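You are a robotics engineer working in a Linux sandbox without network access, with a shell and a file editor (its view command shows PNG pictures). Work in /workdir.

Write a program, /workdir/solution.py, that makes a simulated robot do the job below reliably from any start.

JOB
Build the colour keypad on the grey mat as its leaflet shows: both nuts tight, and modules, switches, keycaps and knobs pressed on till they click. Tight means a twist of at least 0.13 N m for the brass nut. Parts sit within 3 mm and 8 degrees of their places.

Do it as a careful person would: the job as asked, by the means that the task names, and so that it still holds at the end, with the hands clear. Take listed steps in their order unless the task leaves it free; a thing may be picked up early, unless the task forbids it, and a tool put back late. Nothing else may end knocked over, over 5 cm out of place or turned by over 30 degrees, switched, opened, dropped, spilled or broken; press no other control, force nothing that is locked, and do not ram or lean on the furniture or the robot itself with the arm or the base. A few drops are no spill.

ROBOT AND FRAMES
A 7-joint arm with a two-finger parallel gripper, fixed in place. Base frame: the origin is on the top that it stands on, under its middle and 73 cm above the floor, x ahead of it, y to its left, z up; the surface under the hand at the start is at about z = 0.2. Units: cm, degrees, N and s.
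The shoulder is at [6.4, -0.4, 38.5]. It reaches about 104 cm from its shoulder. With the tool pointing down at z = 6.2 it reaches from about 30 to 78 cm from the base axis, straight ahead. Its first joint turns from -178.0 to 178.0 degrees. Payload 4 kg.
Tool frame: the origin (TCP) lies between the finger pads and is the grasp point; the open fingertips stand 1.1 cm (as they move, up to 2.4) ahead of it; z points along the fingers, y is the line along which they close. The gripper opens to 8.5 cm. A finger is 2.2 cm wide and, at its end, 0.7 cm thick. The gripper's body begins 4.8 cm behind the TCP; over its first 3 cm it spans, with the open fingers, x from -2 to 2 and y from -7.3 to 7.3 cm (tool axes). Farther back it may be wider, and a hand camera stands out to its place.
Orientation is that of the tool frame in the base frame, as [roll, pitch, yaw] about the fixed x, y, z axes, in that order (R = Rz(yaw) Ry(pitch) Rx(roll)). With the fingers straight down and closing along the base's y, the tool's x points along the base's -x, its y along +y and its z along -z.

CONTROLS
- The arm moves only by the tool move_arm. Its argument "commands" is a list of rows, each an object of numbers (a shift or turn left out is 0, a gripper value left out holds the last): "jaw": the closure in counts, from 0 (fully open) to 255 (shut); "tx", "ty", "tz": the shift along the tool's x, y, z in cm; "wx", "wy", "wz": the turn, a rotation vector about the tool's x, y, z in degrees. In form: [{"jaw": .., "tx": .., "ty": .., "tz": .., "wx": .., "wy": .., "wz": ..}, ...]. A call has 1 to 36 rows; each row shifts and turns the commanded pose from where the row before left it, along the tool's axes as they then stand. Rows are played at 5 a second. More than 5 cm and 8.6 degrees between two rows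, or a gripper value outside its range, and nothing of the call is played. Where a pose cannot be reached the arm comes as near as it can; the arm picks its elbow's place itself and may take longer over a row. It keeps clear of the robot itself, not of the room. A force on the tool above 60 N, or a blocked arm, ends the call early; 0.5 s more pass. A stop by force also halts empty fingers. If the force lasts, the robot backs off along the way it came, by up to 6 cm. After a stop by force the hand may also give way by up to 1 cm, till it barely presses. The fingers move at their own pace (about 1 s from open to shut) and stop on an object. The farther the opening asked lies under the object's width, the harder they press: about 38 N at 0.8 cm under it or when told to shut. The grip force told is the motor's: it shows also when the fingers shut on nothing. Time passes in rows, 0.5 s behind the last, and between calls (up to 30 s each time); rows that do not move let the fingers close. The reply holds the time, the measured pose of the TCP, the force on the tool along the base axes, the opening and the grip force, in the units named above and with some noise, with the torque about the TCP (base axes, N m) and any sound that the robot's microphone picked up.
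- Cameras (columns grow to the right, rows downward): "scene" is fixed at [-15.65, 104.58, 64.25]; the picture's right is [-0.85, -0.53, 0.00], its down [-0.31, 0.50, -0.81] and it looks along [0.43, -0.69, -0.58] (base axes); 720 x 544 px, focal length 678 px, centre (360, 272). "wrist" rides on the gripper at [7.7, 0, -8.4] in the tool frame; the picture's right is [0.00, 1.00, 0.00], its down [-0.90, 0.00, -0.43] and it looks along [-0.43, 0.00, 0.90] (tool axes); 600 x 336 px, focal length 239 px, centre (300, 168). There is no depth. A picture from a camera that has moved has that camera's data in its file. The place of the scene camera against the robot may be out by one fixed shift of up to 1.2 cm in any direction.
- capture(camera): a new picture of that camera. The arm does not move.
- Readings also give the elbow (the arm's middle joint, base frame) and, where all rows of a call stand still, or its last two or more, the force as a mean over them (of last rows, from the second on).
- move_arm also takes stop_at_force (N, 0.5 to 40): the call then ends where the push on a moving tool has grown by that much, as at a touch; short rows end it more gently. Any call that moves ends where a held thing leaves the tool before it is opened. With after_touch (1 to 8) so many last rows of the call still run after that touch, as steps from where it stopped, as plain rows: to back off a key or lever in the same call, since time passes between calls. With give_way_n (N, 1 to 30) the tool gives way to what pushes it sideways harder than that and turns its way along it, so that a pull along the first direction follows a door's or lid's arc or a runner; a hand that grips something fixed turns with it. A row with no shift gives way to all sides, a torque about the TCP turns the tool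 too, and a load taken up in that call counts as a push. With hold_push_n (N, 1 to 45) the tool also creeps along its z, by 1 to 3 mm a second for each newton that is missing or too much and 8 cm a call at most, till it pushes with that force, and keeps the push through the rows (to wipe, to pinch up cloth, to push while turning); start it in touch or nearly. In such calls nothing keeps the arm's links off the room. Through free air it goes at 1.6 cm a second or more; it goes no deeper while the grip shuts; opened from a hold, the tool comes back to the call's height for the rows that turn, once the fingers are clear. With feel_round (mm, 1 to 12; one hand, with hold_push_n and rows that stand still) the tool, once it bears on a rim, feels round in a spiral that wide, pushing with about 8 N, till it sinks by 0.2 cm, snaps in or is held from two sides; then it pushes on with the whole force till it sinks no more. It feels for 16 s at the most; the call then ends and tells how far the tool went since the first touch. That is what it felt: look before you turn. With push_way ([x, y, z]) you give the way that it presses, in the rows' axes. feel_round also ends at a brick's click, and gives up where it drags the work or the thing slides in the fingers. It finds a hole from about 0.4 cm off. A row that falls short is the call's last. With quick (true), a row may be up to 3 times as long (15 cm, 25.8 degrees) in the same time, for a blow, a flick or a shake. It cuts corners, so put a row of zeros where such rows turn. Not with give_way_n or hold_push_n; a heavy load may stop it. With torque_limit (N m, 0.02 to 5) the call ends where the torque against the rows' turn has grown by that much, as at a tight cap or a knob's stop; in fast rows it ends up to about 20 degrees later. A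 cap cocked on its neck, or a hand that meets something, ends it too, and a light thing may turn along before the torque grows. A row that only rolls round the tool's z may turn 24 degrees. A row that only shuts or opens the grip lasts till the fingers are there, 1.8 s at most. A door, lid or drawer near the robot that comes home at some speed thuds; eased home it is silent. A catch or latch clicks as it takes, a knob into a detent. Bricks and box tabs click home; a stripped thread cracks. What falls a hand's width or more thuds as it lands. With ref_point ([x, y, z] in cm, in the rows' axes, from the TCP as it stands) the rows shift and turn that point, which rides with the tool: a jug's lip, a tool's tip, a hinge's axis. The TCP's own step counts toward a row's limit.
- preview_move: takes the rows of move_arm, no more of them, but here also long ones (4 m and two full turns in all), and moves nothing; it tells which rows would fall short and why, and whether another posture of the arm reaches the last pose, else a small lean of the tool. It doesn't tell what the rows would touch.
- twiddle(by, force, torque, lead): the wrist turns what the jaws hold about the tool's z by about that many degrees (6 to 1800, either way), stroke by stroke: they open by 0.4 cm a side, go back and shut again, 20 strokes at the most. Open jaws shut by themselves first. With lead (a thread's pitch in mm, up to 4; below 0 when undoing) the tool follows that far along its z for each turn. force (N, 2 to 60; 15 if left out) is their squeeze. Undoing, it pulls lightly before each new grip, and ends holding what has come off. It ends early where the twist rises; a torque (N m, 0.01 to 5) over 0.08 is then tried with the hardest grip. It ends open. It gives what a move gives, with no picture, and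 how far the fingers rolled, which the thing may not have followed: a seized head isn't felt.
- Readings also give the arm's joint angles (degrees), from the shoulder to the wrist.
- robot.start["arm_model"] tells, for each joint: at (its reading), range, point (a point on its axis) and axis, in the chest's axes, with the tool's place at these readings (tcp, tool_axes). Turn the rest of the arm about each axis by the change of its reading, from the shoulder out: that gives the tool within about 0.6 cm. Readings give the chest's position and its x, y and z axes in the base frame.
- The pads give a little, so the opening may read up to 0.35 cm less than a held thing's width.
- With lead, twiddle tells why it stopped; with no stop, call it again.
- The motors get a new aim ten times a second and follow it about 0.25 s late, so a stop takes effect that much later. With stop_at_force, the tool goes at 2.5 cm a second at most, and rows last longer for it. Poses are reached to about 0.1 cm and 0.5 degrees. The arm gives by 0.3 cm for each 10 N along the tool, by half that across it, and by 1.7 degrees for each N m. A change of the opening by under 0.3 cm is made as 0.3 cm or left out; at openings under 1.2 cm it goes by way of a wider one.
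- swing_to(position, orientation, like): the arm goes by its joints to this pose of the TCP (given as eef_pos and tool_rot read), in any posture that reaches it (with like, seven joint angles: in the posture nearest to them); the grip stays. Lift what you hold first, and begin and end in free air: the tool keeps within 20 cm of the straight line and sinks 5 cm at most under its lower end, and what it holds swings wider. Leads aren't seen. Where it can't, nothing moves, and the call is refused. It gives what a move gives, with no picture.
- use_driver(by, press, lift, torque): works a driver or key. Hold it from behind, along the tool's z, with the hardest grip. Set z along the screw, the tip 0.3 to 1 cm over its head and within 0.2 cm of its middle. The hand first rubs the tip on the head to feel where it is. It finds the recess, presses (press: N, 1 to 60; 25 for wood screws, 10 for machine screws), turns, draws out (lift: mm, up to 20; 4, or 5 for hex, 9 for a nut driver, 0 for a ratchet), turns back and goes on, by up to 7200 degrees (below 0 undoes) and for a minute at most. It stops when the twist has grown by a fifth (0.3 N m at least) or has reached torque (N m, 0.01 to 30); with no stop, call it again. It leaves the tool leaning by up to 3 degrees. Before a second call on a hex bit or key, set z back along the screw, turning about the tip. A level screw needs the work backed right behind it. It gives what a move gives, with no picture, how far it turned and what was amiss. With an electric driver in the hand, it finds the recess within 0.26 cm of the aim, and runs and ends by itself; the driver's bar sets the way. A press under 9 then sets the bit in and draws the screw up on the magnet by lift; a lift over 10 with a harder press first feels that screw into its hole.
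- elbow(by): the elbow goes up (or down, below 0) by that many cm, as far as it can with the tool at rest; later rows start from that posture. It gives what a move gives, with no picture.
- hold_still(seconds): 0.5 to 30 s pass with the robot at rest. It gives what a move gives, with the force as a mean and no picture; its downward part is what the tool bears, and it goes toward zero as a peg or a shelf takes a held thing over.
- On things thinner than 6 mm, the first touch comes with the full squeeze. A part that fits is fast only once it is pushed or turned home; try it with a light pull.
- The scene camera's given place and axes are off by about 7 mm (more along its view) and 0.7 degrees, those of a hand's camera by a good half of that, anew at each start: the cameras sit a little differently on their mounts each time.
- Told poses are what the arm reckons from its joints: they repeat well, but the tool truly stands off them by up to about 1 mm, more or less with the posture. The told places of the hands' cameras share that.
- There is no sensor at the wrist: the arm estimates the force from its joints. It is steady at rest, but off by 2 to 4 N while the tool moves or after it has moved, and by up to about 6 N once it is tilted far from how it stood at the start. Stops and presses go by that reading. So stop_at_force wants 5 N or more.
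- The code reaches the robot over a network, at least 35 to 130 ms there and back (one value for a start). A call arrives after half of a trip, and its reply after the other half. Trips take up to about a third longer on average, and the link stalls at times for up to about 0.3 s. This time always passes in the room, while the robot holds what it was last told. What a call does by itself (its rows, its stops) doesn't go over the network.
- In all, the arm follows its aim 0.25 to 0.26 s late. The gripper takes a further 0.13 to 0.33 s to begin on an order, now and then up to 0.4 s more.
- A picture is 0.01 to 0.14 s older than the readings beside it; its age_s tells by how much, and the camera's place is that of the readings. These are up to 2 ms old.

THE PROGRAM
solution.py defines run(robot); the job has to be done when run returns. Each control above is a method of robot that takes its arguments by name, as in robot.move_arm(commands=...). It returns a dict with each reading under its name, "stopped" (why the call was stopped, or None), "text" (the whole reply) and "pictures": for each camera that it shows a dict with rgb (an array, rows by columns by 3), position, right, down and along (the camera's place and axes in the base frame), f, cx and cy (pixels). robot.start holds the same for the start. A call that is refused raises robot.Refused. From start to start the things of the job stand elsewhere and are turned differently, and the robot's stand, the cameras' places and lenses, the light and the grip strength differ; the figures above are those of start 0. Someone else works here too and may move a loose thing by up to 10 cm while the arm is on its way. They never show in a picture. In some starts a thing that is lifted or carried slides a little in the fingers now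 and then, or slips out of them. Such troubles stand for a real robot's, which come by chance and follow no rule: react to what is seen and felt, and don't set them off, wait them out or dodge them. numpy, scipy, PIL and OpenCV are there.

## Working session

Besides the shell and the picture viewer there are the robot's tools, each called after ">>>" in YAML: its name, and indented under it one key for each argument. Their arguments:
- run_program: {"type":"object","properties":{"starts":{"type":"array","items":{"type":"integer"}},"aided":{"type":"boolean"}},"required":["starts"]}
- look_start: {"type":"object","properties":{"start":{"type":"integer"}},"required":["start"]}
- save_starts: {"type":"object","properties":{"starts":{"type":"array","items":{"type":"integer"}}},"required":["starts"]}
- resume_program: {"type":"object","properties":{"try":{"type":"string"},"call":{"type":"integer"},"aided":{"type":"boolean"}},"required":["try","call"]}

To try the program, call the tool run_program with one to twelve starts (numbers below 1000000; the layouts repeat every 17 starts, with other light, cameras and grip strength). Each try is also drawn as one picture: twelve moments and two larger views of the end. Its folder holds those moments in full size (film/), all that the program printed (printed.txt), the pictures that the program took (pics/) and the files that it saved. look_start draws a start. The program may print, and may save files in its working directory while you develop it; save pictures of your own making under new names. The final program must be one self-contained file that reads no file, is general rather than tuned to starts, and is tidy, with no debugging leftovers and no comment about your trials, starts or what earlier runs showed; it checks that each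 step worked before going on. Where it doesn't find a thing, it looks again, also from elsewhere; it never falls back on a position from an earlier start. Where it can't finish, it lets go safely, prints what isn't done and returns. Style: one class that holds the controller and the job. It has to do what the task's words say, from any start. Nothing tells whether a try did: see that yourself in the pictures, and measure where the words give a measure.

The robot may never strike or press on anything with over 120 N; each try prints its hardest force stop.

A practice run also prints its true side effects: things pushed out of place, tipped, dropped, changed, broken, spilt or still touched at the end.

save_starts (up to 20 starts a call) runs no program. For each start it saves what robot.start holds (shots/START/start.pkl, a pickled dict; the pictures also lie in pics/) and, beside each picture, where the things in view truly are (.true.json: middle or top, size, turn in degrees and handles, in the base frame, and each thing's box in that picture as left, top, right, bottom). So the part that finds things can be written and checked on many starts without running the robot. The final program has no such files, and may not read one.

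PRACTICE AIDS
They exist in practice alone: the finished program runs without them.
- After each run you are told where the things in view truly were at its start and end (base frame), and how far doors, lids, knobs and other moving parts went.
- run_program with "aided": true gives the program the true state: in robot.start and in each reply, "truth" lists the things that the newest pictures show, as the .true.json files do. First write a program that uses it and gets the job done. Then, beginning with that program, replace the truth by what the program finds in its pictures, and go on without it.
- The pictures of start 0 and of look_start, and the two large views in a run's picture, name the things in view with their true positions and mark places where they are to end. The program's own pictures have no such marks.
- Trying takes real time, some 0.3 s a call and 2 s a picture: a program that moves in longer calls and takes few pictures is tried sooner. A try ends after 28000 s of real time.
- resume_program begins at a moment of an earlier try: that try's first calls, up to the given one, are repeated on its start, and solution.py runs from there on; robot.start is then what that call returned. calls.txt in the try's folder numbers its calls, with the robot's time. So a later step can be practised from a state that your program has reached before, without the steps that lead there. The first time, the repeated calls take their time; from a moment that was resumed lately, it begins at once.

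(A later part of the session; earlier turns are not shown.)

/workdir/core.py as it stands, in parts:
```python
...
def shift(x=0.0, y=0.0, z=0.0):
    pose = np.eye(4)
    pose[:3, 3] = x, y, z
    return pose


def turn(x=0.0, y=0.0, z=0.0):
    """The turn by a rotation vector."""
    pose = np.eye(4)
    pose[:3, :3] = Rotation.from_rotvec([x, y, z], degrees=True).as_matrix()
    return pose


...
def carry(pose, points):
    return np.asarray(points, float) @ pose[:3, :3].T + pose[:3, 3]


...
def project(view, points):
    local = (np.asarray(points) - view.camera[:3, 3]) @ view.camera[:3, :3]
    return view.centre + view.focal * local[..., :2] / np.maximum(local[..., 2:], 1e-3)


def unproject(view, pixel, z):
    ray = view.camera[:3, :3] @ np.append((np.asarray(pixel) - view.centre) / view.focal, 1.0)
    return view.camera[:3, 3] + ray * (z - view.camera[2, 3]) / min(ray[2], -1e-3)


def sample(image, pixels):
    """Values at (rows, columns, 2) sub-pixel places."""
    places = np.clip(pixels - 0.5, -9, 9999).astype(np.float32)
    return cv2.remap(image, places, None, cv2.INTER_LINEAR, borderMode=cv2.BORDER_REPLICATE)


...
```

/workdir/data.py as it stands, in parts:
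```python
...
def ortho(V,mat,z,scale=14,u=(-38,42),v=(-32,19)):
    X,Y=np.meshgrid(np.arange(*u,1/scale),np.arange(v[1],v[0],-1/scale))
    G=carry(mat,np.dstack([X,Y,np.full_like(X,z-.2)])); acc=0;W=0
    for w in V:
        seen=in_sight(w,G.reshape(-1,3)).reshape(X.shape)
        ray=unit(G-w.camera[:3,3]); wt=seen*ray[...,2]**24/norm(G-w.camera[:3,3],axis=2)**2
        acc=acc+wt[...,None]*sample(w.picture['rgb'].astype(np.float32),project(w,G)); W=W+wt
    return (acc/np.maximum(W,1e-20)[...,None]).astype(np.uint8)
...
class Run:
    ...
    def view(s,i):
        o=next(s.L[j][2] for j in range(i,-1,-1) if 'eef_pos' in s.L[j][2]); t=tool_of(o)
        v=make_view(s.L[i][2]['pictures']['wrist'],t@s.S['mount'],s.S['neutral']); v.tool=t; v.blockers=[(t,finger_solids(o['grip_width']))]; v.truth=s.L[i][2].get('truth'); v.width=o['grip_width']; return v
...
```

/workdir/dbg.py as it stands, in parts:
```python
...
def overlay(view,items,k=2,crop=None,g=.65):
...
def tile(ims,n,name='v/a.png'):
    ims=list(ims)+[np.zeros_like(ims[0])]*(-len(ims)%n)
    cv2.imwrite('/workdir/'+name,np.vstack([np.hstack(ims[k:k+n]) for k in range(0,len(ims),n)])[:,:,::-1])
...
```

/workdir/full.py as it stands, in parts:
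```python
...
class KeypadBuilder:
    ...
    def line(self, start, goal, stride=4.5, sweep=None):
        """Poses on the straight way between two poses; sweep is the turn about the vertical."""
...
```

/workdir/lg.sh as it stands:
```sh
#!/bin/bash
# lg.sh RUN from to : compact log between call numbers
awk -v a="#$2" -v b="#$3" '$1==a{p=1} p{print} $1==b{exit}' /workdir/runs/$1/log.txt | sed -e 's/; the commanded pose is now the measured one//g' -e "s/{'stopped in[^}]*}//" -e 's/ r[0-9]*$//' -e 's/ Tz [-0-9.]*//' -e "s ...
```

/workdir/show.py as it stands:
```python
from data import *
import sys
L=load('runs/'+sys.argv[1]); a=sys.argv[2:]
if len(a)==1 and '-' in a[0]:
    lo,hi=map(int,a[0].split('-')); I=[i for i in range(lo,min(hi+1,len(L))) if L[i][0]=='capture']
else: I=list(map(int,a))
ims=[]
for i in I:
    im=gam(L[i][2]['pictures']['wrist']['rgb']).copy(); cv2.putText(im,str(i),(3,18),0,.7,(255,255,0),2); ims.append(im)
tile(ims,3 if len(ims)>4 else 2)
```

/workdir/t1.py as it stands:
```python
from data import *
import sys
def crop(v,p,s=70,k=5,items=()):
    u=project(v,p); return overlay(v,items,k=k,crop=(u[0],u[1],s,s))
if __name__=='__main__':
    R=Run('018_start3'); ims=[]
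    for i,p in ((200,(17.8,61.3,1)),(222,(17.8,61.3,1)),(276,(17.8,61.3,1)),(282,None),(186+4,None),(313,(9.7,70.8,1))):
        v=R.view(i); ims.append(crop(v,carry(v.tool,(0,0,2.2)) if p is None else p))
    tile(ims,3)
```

```bash
cd /workdir && ./lg.sh 019_start19 105 132 200 | grep -v "capture" | sed -e 's/ t[0-9.]*$//'; ./lg.sh 019_start19 243 276 230 | grep -v "capture" | sed -e 's/ t[0-9.]*$//' -e 's/approached as far as the arm can//'; python show.py 019_start19 244-276
```

```text
#105 move26  [36.73, 37.84, 8.68] [180.0, 0.0, 56.5] F [-0.3, -0.1, 1.1] w 3.46 0.1   j [40, 51, -18, 98, 24, 35, -14]
> grasp nut (36.64,37.80,0.00 y11.4 t0.0) 0.75 0.43 0 0 7.81
#107 move1  [36.62, 37.81, 5.09] [-179.9, 0.1, 56.5] F [-0.3, -1.3, 1.9] w 3.46 0.0   j [41, 55, -16, 98, 25, 31, -16]
#108 move6 {'s': 9.0} [36.66, 37.81, 2.84] [180.0, 0.0, 56.6] F [-0.7, -1.3, 1.9] w 3.46 0.0   j [42, 57, -14, 98, 26, 28, -16]
#109 move1  [36.69, 37.82, 2.92] [-179.9, 0.0, 56.6] F [-1.4, -1.5, 2.4] w 2.08 26.5   j [42, 57, -14, 98, 26, 28, -16]
#110 move4  [36.6, 37.77, 8.72] [-179.9, 0.1, 56.6] F [0.9, -1.9, -2.2] w 2.08 26.8   j [40, 51, -17, 98, 24, 35, -14]
#111 move11  [35.08, 24.72, 8.83] [-179.5, -0.2, 50.7] F [-1.6, -1.8, 1.7] w 0.0 21.8 stopped in row 5: the held thing left the tool  j [30, 43, -13, 119, 26, 20, -14]
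> TROUBLE the nut slipped out of the fingers
#112 hold0 {'seconds': 1} [35.09, 24.68, 8.85] [-179.6, -0.1, 50.7] F [-1.2, -0.6, 2.3] w 0.0 21.6   j [30, 43, -13, 119, 26, 20, -14]
#113 move13  [29.76, 26.74, 12.4] [179.8, -12.1, -19.5] F [-0.8, -0.6, 1.0] w 0.0 22.0   j [75, 37, 23, 128, -6, 15, -70]
#115 move31  [35.96, 19.04, 12.44] [-179.8, -12.0, 100.0] F [0.1, -2.9, 0.7] w 0.0 22.7   j [-10, 46, -46, 126, 54, 24, 24]
> truth [([38.6, 35.2, 0.7], 13.0, 180, [0.0, 1.4]), ([48.6, 28.1, 3.8], -13.0, 0, [3.1, 4.5])]
#117 move10  [38.52, 35.1, 8.57] [-179.8, 0.0, 54.0] F [-0.7, -1.0, -0.9] w 3.46 0.0   j [30, 53, -28, 99, 37, 37, -24]
> grasp nut (38.64,35.25,-0.00 y-6.0 t0.0) 0.75 0.53 0 0 5.18
#119 move1  [38.69, 35.25, 4.97] [-179.8, 0.1, 54.1] F [-0.9, -3.1, 2.5] w 3.46 0.0   j [31, 57, -25, 99, 39, 34, -26]
#120 move6 {'s': 9.0} [38.69, 35.24, 2.73] [-179.8, 0.0, 54.1] F [0.0, -1.3, 0.5] w 3.46 0.1   j [32, 59, -23, 98, 40, 31, -26]
#121 move1  [38.69, 35.24, 2.75] [-179.8, 0.0, 54.1] F [-0.1, -1.1, 0.8] w 2.05 26.8   j [32, 59, -23, 98, 40, 31, -26]
#122 move4  [38.71, 35.22, 8.67] [-179.8, 0.0, 54.0] F [-0.9, -1.4, 0.5] w 2.05 27.1   j [30, 53, -27, 99, 36, 38, -23]
#123 move10  [33.39, 12.75, 8.48] [179.8, 0.2, 45.3] F [-2.1, -0.1, 1.5] w 2.05 27.0   j [18, 41, -10, 134, 49, 9, -29]
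> in hand nut 0.37 [-0.03  0.    0.04] [ 0.03 -2.57  0.  ]
> keypad 0.80 (0.06,-0.11,0.00 y-0.1 t0.0)
#125 move5 {'s': 6.0} [33.32, 12.86, 6.56] [179.8, 0.2, 44.8] F [-0.8, -1.6, 2.1] w 2.05 26.8   j [22, 44, -4, 134, 50, 4, -31]
#126 swin0  [33.32, 12.86, 6.56] [179.8, 0.2, 44.8] F [-0.6, -1.6, 2.2] w 2.05 26.4   j [22, 44, -4, 134, 50, 4, -31]
#127 swin0  [33.32, 12.86, 6.56] [179.8, 0.2, 44.8] F [-0.8, -1.6, 2.1] w 2.05 26.7   j [22, 44, -4, 134, 50, 4, -31]
#128 move15 {'s': 5.0} [33.32, 12.84, 6.56] [179.8, 0.2, 44.8] F [-1.1, -1.8, 2.2] w 2.05 26.3 stopped in row 4: TOUCH  j [22, 44, -4, 134, 50, 4, -31]
> touch 1.11
#129 move5 {'h': 8, 'feel_round': 3} [33.54, 12.97, 5.73] [-179.6, 0.3, 45.2] F [0.1, -0.4, 1.4] w 2.05 26.7 stopped in row 5: it sank and bears again, or is held from two sides {'the tool went since 
> felt 0.28
#130 move4 {'h': 5} [33.51, 12.81, 5.75] [179.7, 0.2, -34.7] F [1.1, -2.7, 1.1] w 2.05 26.6   j [24, 45, 0, 134, 8, 2, -68]
#131 twid0 {'by': 100, 'force': 15, 'torque': 0.17, 'lead': 0.7} [33.42, 12.86, 5.74] [179.4, -0.2, -134.5] F [-0.5, -0.9, 0.1] w 3.17 0.0  {'fingers rolled': 100.0, 'strokes': 2} j [26, 45, 3, 134, -
#132 move1  [33.39, 12.88, 9.69] [179.4, -0.1, -134.5] F [0.0, -1.1, -0.3] w 3.17 0.0   j [36, 38, 16, 134, -49, 14, -110]
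#243 move3  [38.6, 20.09, 9.31] [-179.9, 0.0, 44.9] F [-1.4, -2.8, 2.3] w 2.24 0.0   j [24, 42, -10, 119, 19, 20, -5]
===== 12 switch call 243
> search switch
#244 move15  [45.88, 51.05, 13.54] [179.9, -12.0, -44.9] F [-2.4, -1.1, 3.2] w 2.24 0.1   j [66, 64, 24, 53, -10, 67, -96]
#246 move7  [33.89, 38.95, 13.61] [-180.0, -11.9, -44.9] F [-0.4, -1.3, 0.7] w 2.28 0.1   j [77, 46, 25, 97, -9, 43, -97]
#248 move7  [21.22, 26.2, 13.73] [-180.0, -11.9, -44.9] F [-1.1, -0.4, 2.1] w 2.24 0.0   j [90, 34, 27, 130, -9, 23, -103]
#250 move27  [19.71, 9.71, 13.28] [-159.8, -8.4, 131.4] F [-1.6, -2.4, 0.5] w 2.24 0.1   j [-15, 60, -67, 136, 56, 56, 36]
#252 move36  [26.23, 6.22, 13.87] [168.5, 3.5, -17.3] F [0.3, -2.1, 0.3] w 2.24 0.0   j [5, 33, -27, 139, 43, 29, -88]
#253 move6  [24.88, 4.43, 14.0] [162.7, 5.1, -43.9] F [-0.8, -2.6, 2.7] w 2.24 0.2   j [-1, 35, -26, 136, 31, 35, -95]
#255 move6  [31.12, 16.36, 13.54] [179.7, -11.8, -44.8] F [-1.4, -1.2, 0.8] w 2.24 0.1   j [41, 32, -6, 134, 47, 20, -136]
#257 move7  [43.81, 29.14, 13.5] [179.7, -11.8, -44.8] F [-1.4, -2.1, 1.9] w 2.24 0.1   j [35, 45, -16, 100, 35, 43, -119]
#259 move7  [55.83, 41.16, 13.46] [179.6, -11.8, -44.8] F [-2.4, -1.0, 1.6] w 2.24 0.1   j [38, 63, -18, 57, 31, 66, -105]
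#261 move6  [65.73, 31.3, 13.36] [179.7, -11.8, -44.8] F [-0.2, -2.3, 1.5] w 2.24 0.0   j [26, 65, -18, 52, 31, 66, -92]
#263 move7  [53.74, 19.26, 13.46] [179.7, -11.8, -44.8] F [0.8, -1.2, 1.1] w 2.24 0.1   j [18, 47, -16, 96, 36, 42, -102]
#265 move7  [41.03, 6.54, 13.54] [179.7, -11.8, -44.8] F [-0.9, -2.5, 2.3] w 2.24 0.0   j [15, 33, -6, 129, 48, 19, -111]
#267 move7  [31.76, -6.48, 14.33] [174.7, -1.1, -44.1] F [-2.5, -1.1, 1.0] w 2.24 0.2   j [-24, 30, -21, 137, 43, 23, -79]
#269 move4  [35.54, -11.54, 13.92] [178.6, -7.8, -44.8] F [0.1, -2.0, 0.4] w 2.24 0.0   j [-24, 30, -10, 136, 53, 13, -80]
#271 move7  [46.74, 0.9, 13.47] [179.5, -11.8, -44.7] F [-0.3, -0.1, 1.7] w 2.24 0.1   j [2, 36, -10, 121, 44, 22, -95]
#273 move7  [59.42, 13.65, 13.42] [179.7, -11.8, -44.8] F [-1.2, -1.1, 3.1] w 2.24 0.0   j [10, 49, -17, 89, 36, 44, -92]
#275 move7  [71.42, 25.64, 13.38] [179.7, -11.8, -44.8] F [1.1, -2.8, 1.1] w 2.24 0.0   j [20, 68, -19, 43, 31, 69, -83]
```

View /workdir/v/a.png

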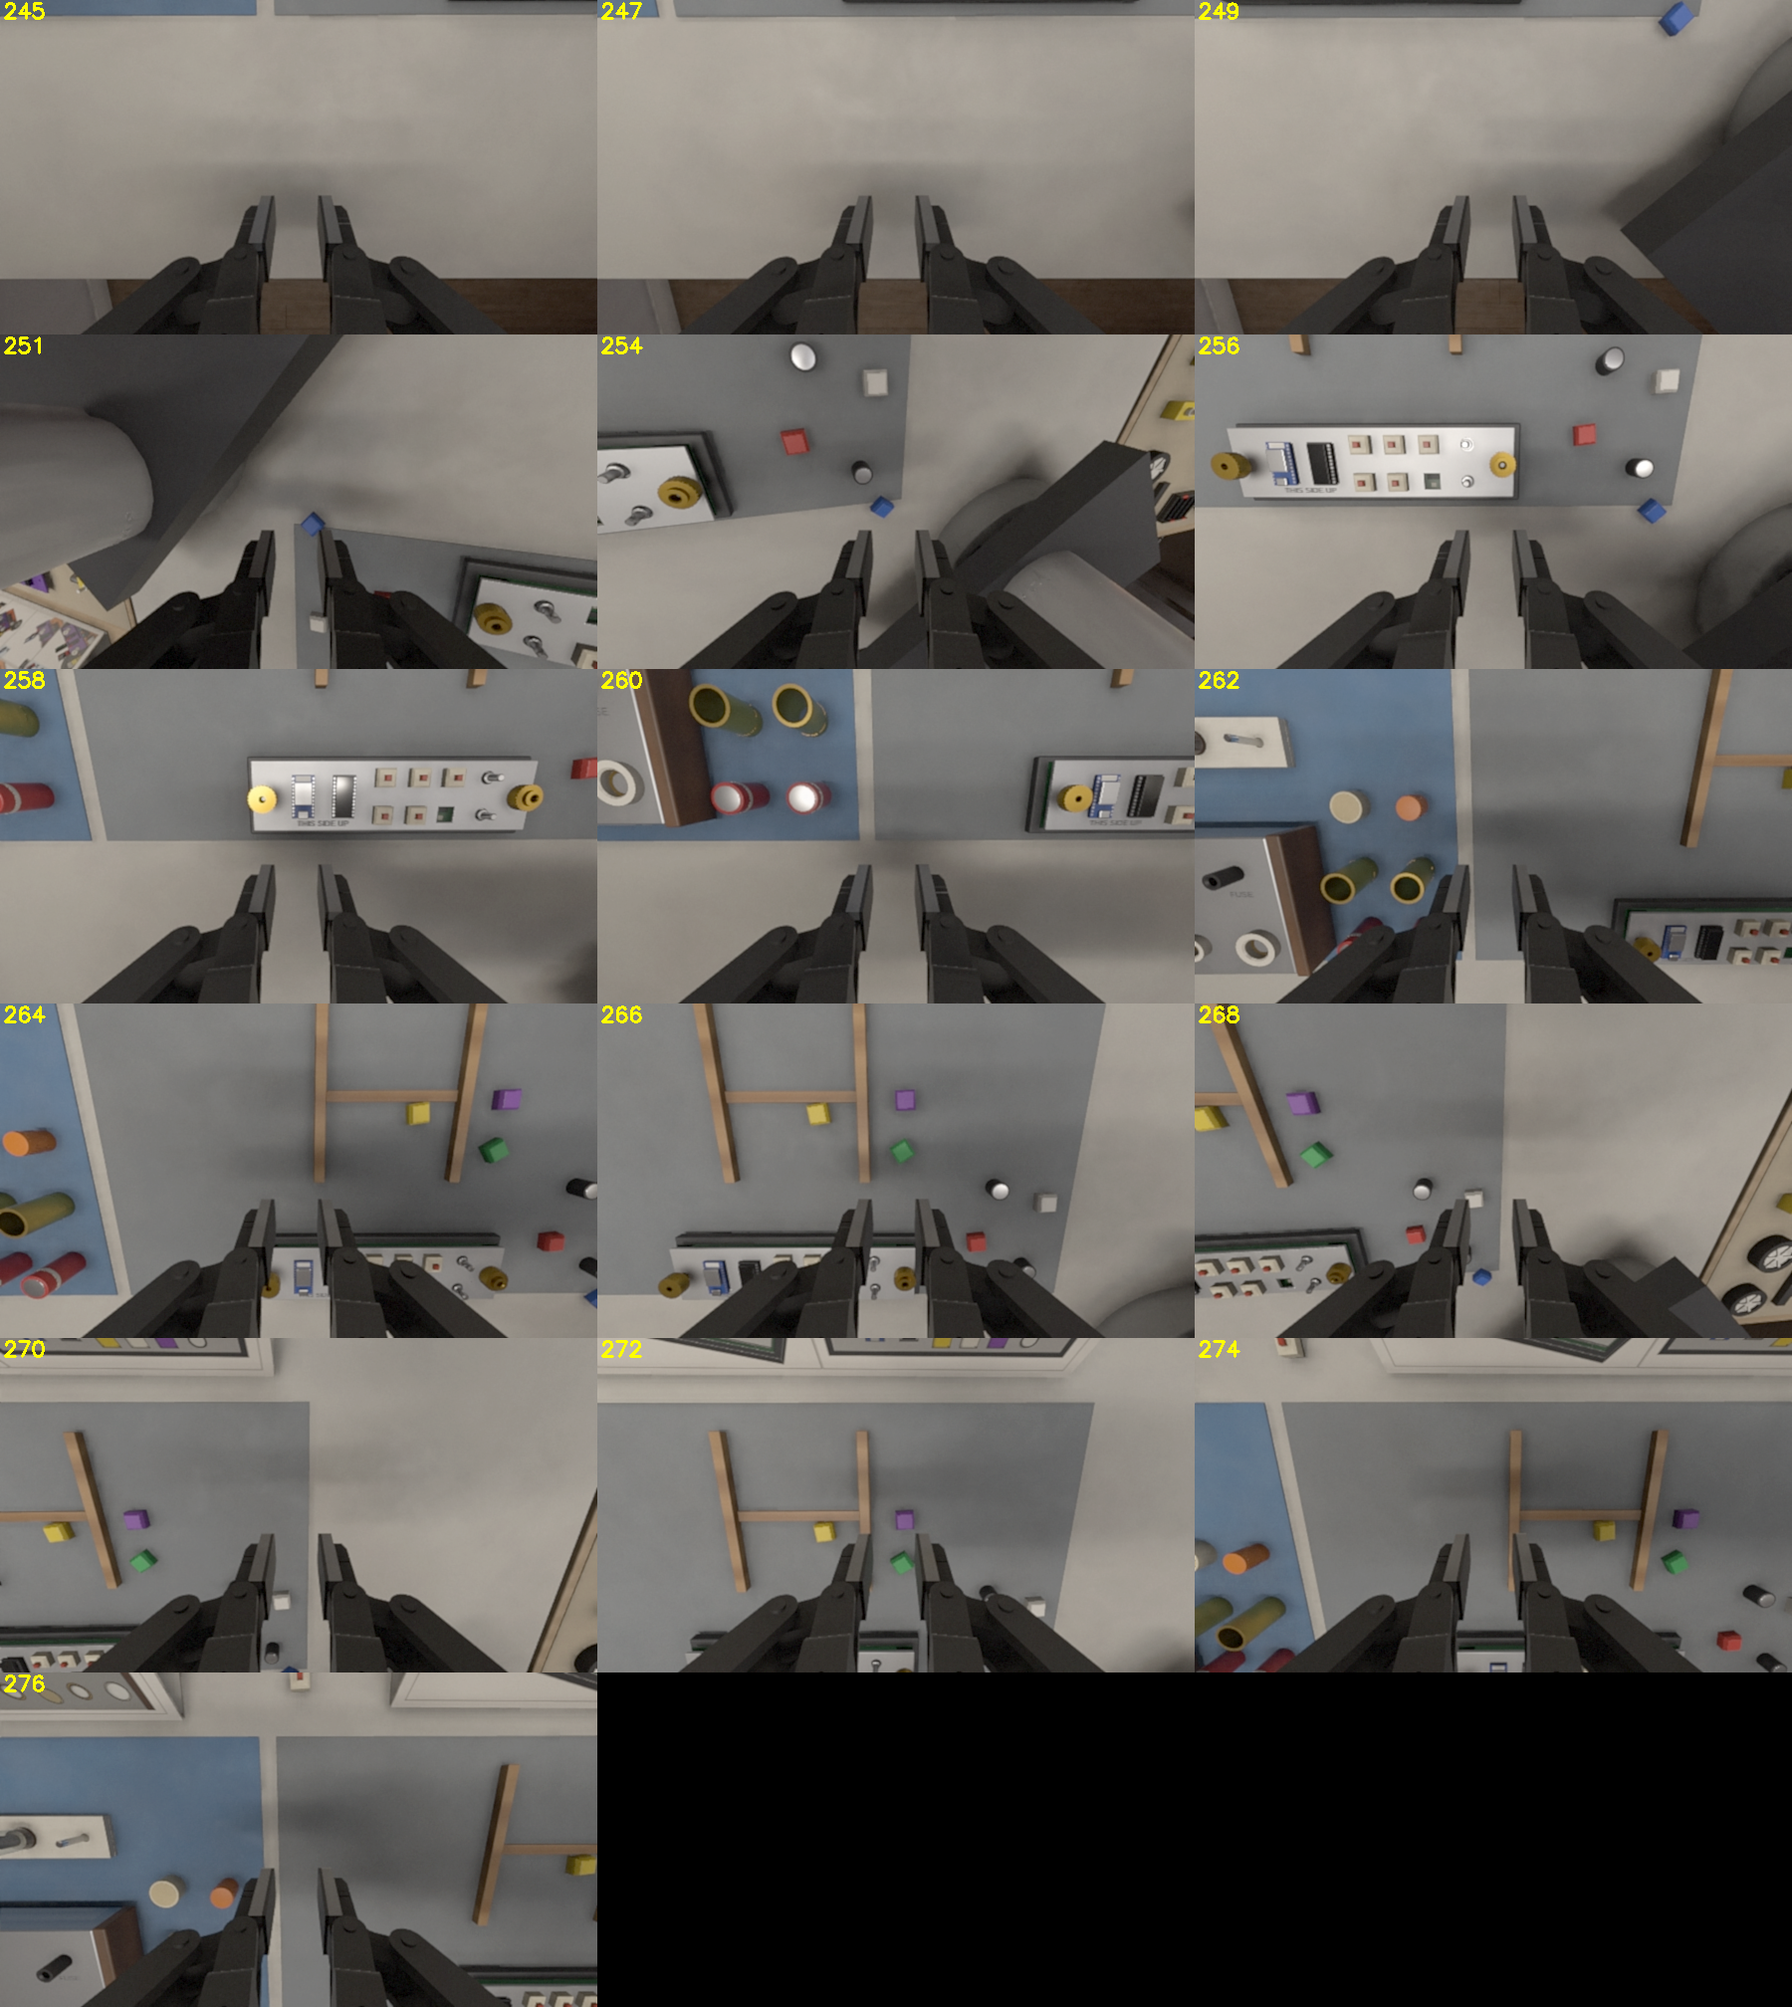

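```bash
cd /workdir
cat > t2.py <<'E'
from t1 import *
R=Run('019_start19'); mat=R.S['mat']
V=[R.view(i) for i in (270,272,274,276)]
ims=[overlay(v,[],k=2)[:220] for v in V]
a=np.vstack(ims)
b=[crop(R.view(i),p,40,6) for i,p in ((254,(33.4,12.85,3.5)),(258,(33.4,12.85,3.5)),(256,(33.4,12.85,3.5)),(118,(38.6,35.2,.7)),(106,(36.6,37.8,.7)))]
tile([np.vstack([a,np.hstack(b)])],1)
print(carry(inverse(mat),(81.1,15.6,0)))
E
python t2.py
```

```text
[-25.96  20.22  -0.2 ]
```

View /workdir/v/a.png

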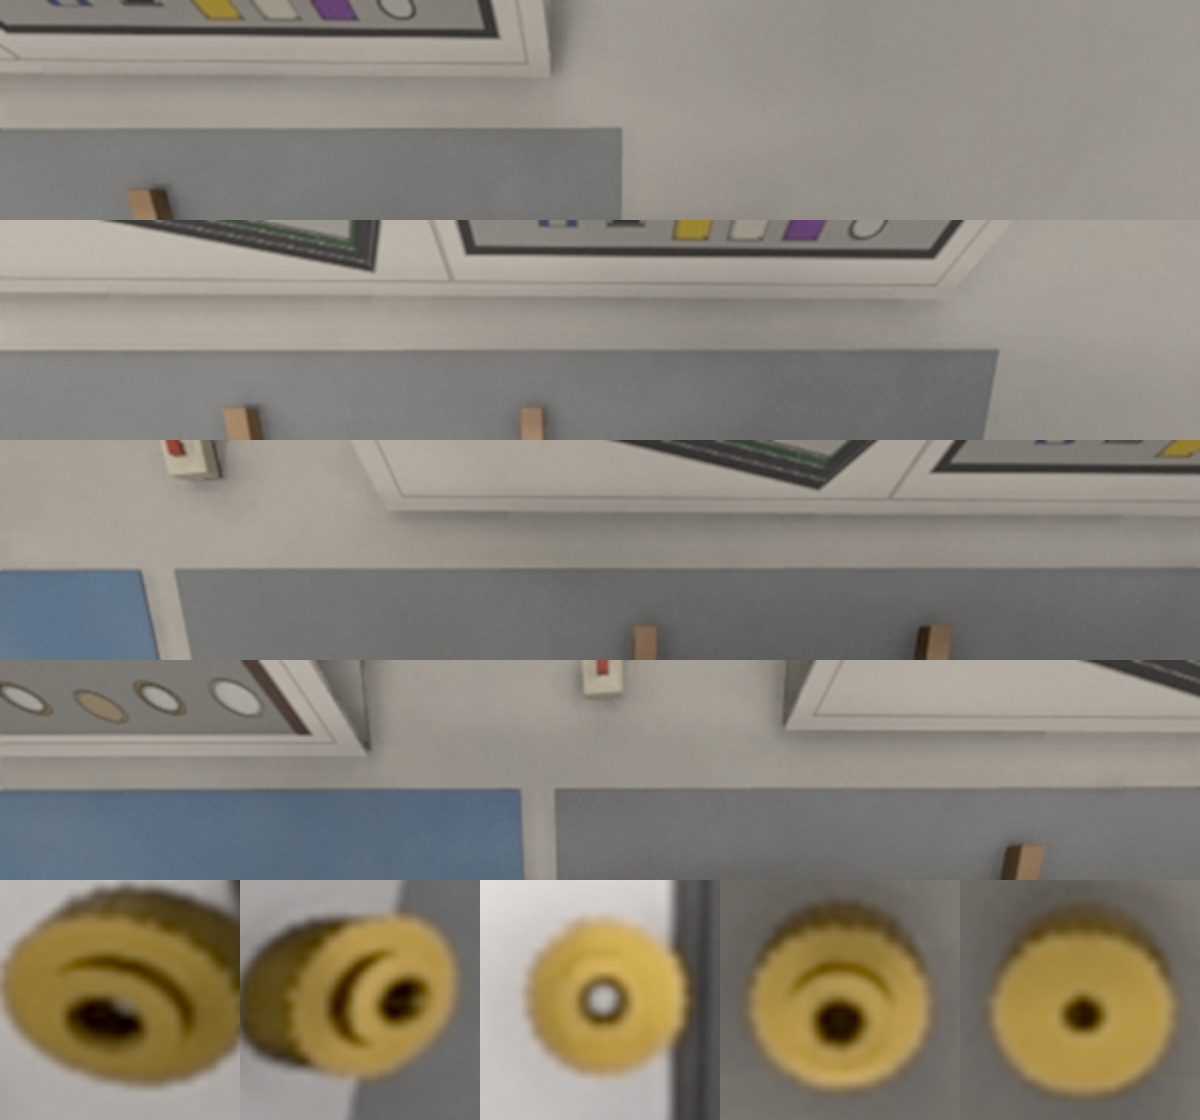

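```bash
cd /workdir && cat > t2.py <<'E'
from t1 import *
R=Run('019_start19'); mat=R.S['mat']
for i,px in ((270,(549,76)),(272,(945,297-220)),(274,(389,511-440)),(276,(785,728-660)),(276,(369,750-660))):
    v=R.view(i); print(i,carry(inverse(mat),unproject(v,np.array(px)/2,0)))
# same in other layouts: ortho strips of the far side
ims=[]
for run in ('019_start7','019_start4','019_start27','019_start23','019_start19'):
    R=Run(run); V=[R.view(i) for i in (2,16,18,20) if R.L[i][0]=='capture']
    o=gam(ortho(V,R.S['mat'],0,10,u=(-60,60),v=(12,30))).copy()
    for u in (-34.5,-20,20,25): cv2.line(o,(int((u+60)*10),0),(int((u+60)*10),180),(255,0,255))
    cv2.line(o,(0,int((30-18.3)*10)),(1200,int((30-18.3)*10)),(255,0,255)); ims.append(o)
tile(ims,1)
E
python t2.py
```

```text
270 [23.74 18.07 -0.2 ]
272 [24.18 18.2  -0.2 ]
274 [-18.26  18.39  -0.2 ]
276 [-17.94  18.48  -0.2 ]
276 [-36.17  17.63  -0.2 ]
```

View /workdir/v/a.png

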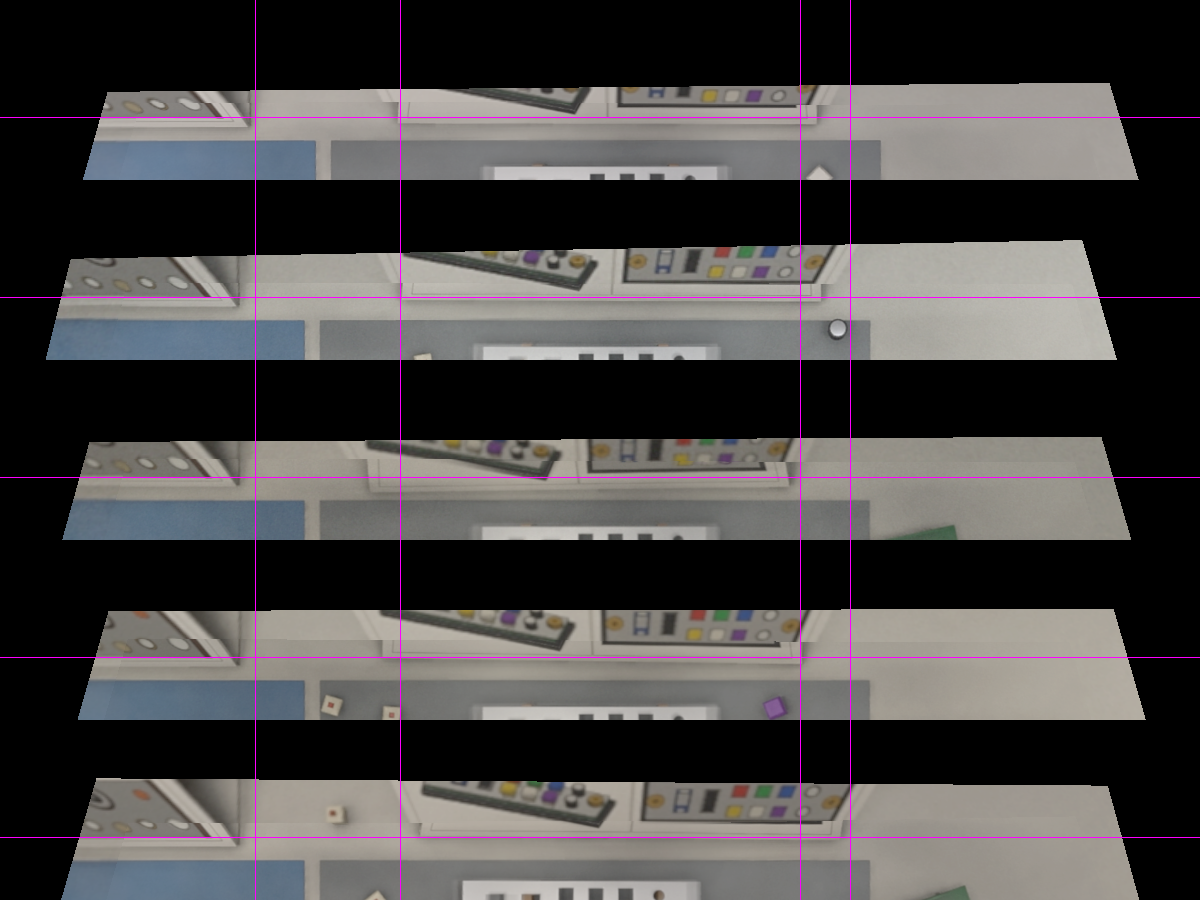

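```bash
cd /workdir && cat > t2.py <<'E'
from t1 import *
R=Run('019_start19'); mat=R.S['mat']
ims=[]
for i,slope in ((2,60),(22,60),(24,60),(272,60)):
    v=R.view(i)
    leaf=mat@shift(2.9,18.25,-.2)@turn(x=slope)
    X,Y=np.meshgrid(np.arange(-24,24,1/14),np.arange(20,-2,-1/14))
    o=gam(sample(v.picture['rgb'].astype(np.float32),project(v,carry(leaf,np.dstack([X,Y,0*X]))))).copy()
    for u in range(-20,21,5): cv2.line(o,(int((u+24)*14),0),(int((u+24)*14),308),(255,0,255))
    for y in range(0,20,5): cv2.line(o,(0,int((20-y)*14)),(672,int((20-y)*14)),(255,0,255))
    ims.append(o)
tile(ims,2)
E
python t2.py
```

```text
(no output)
```

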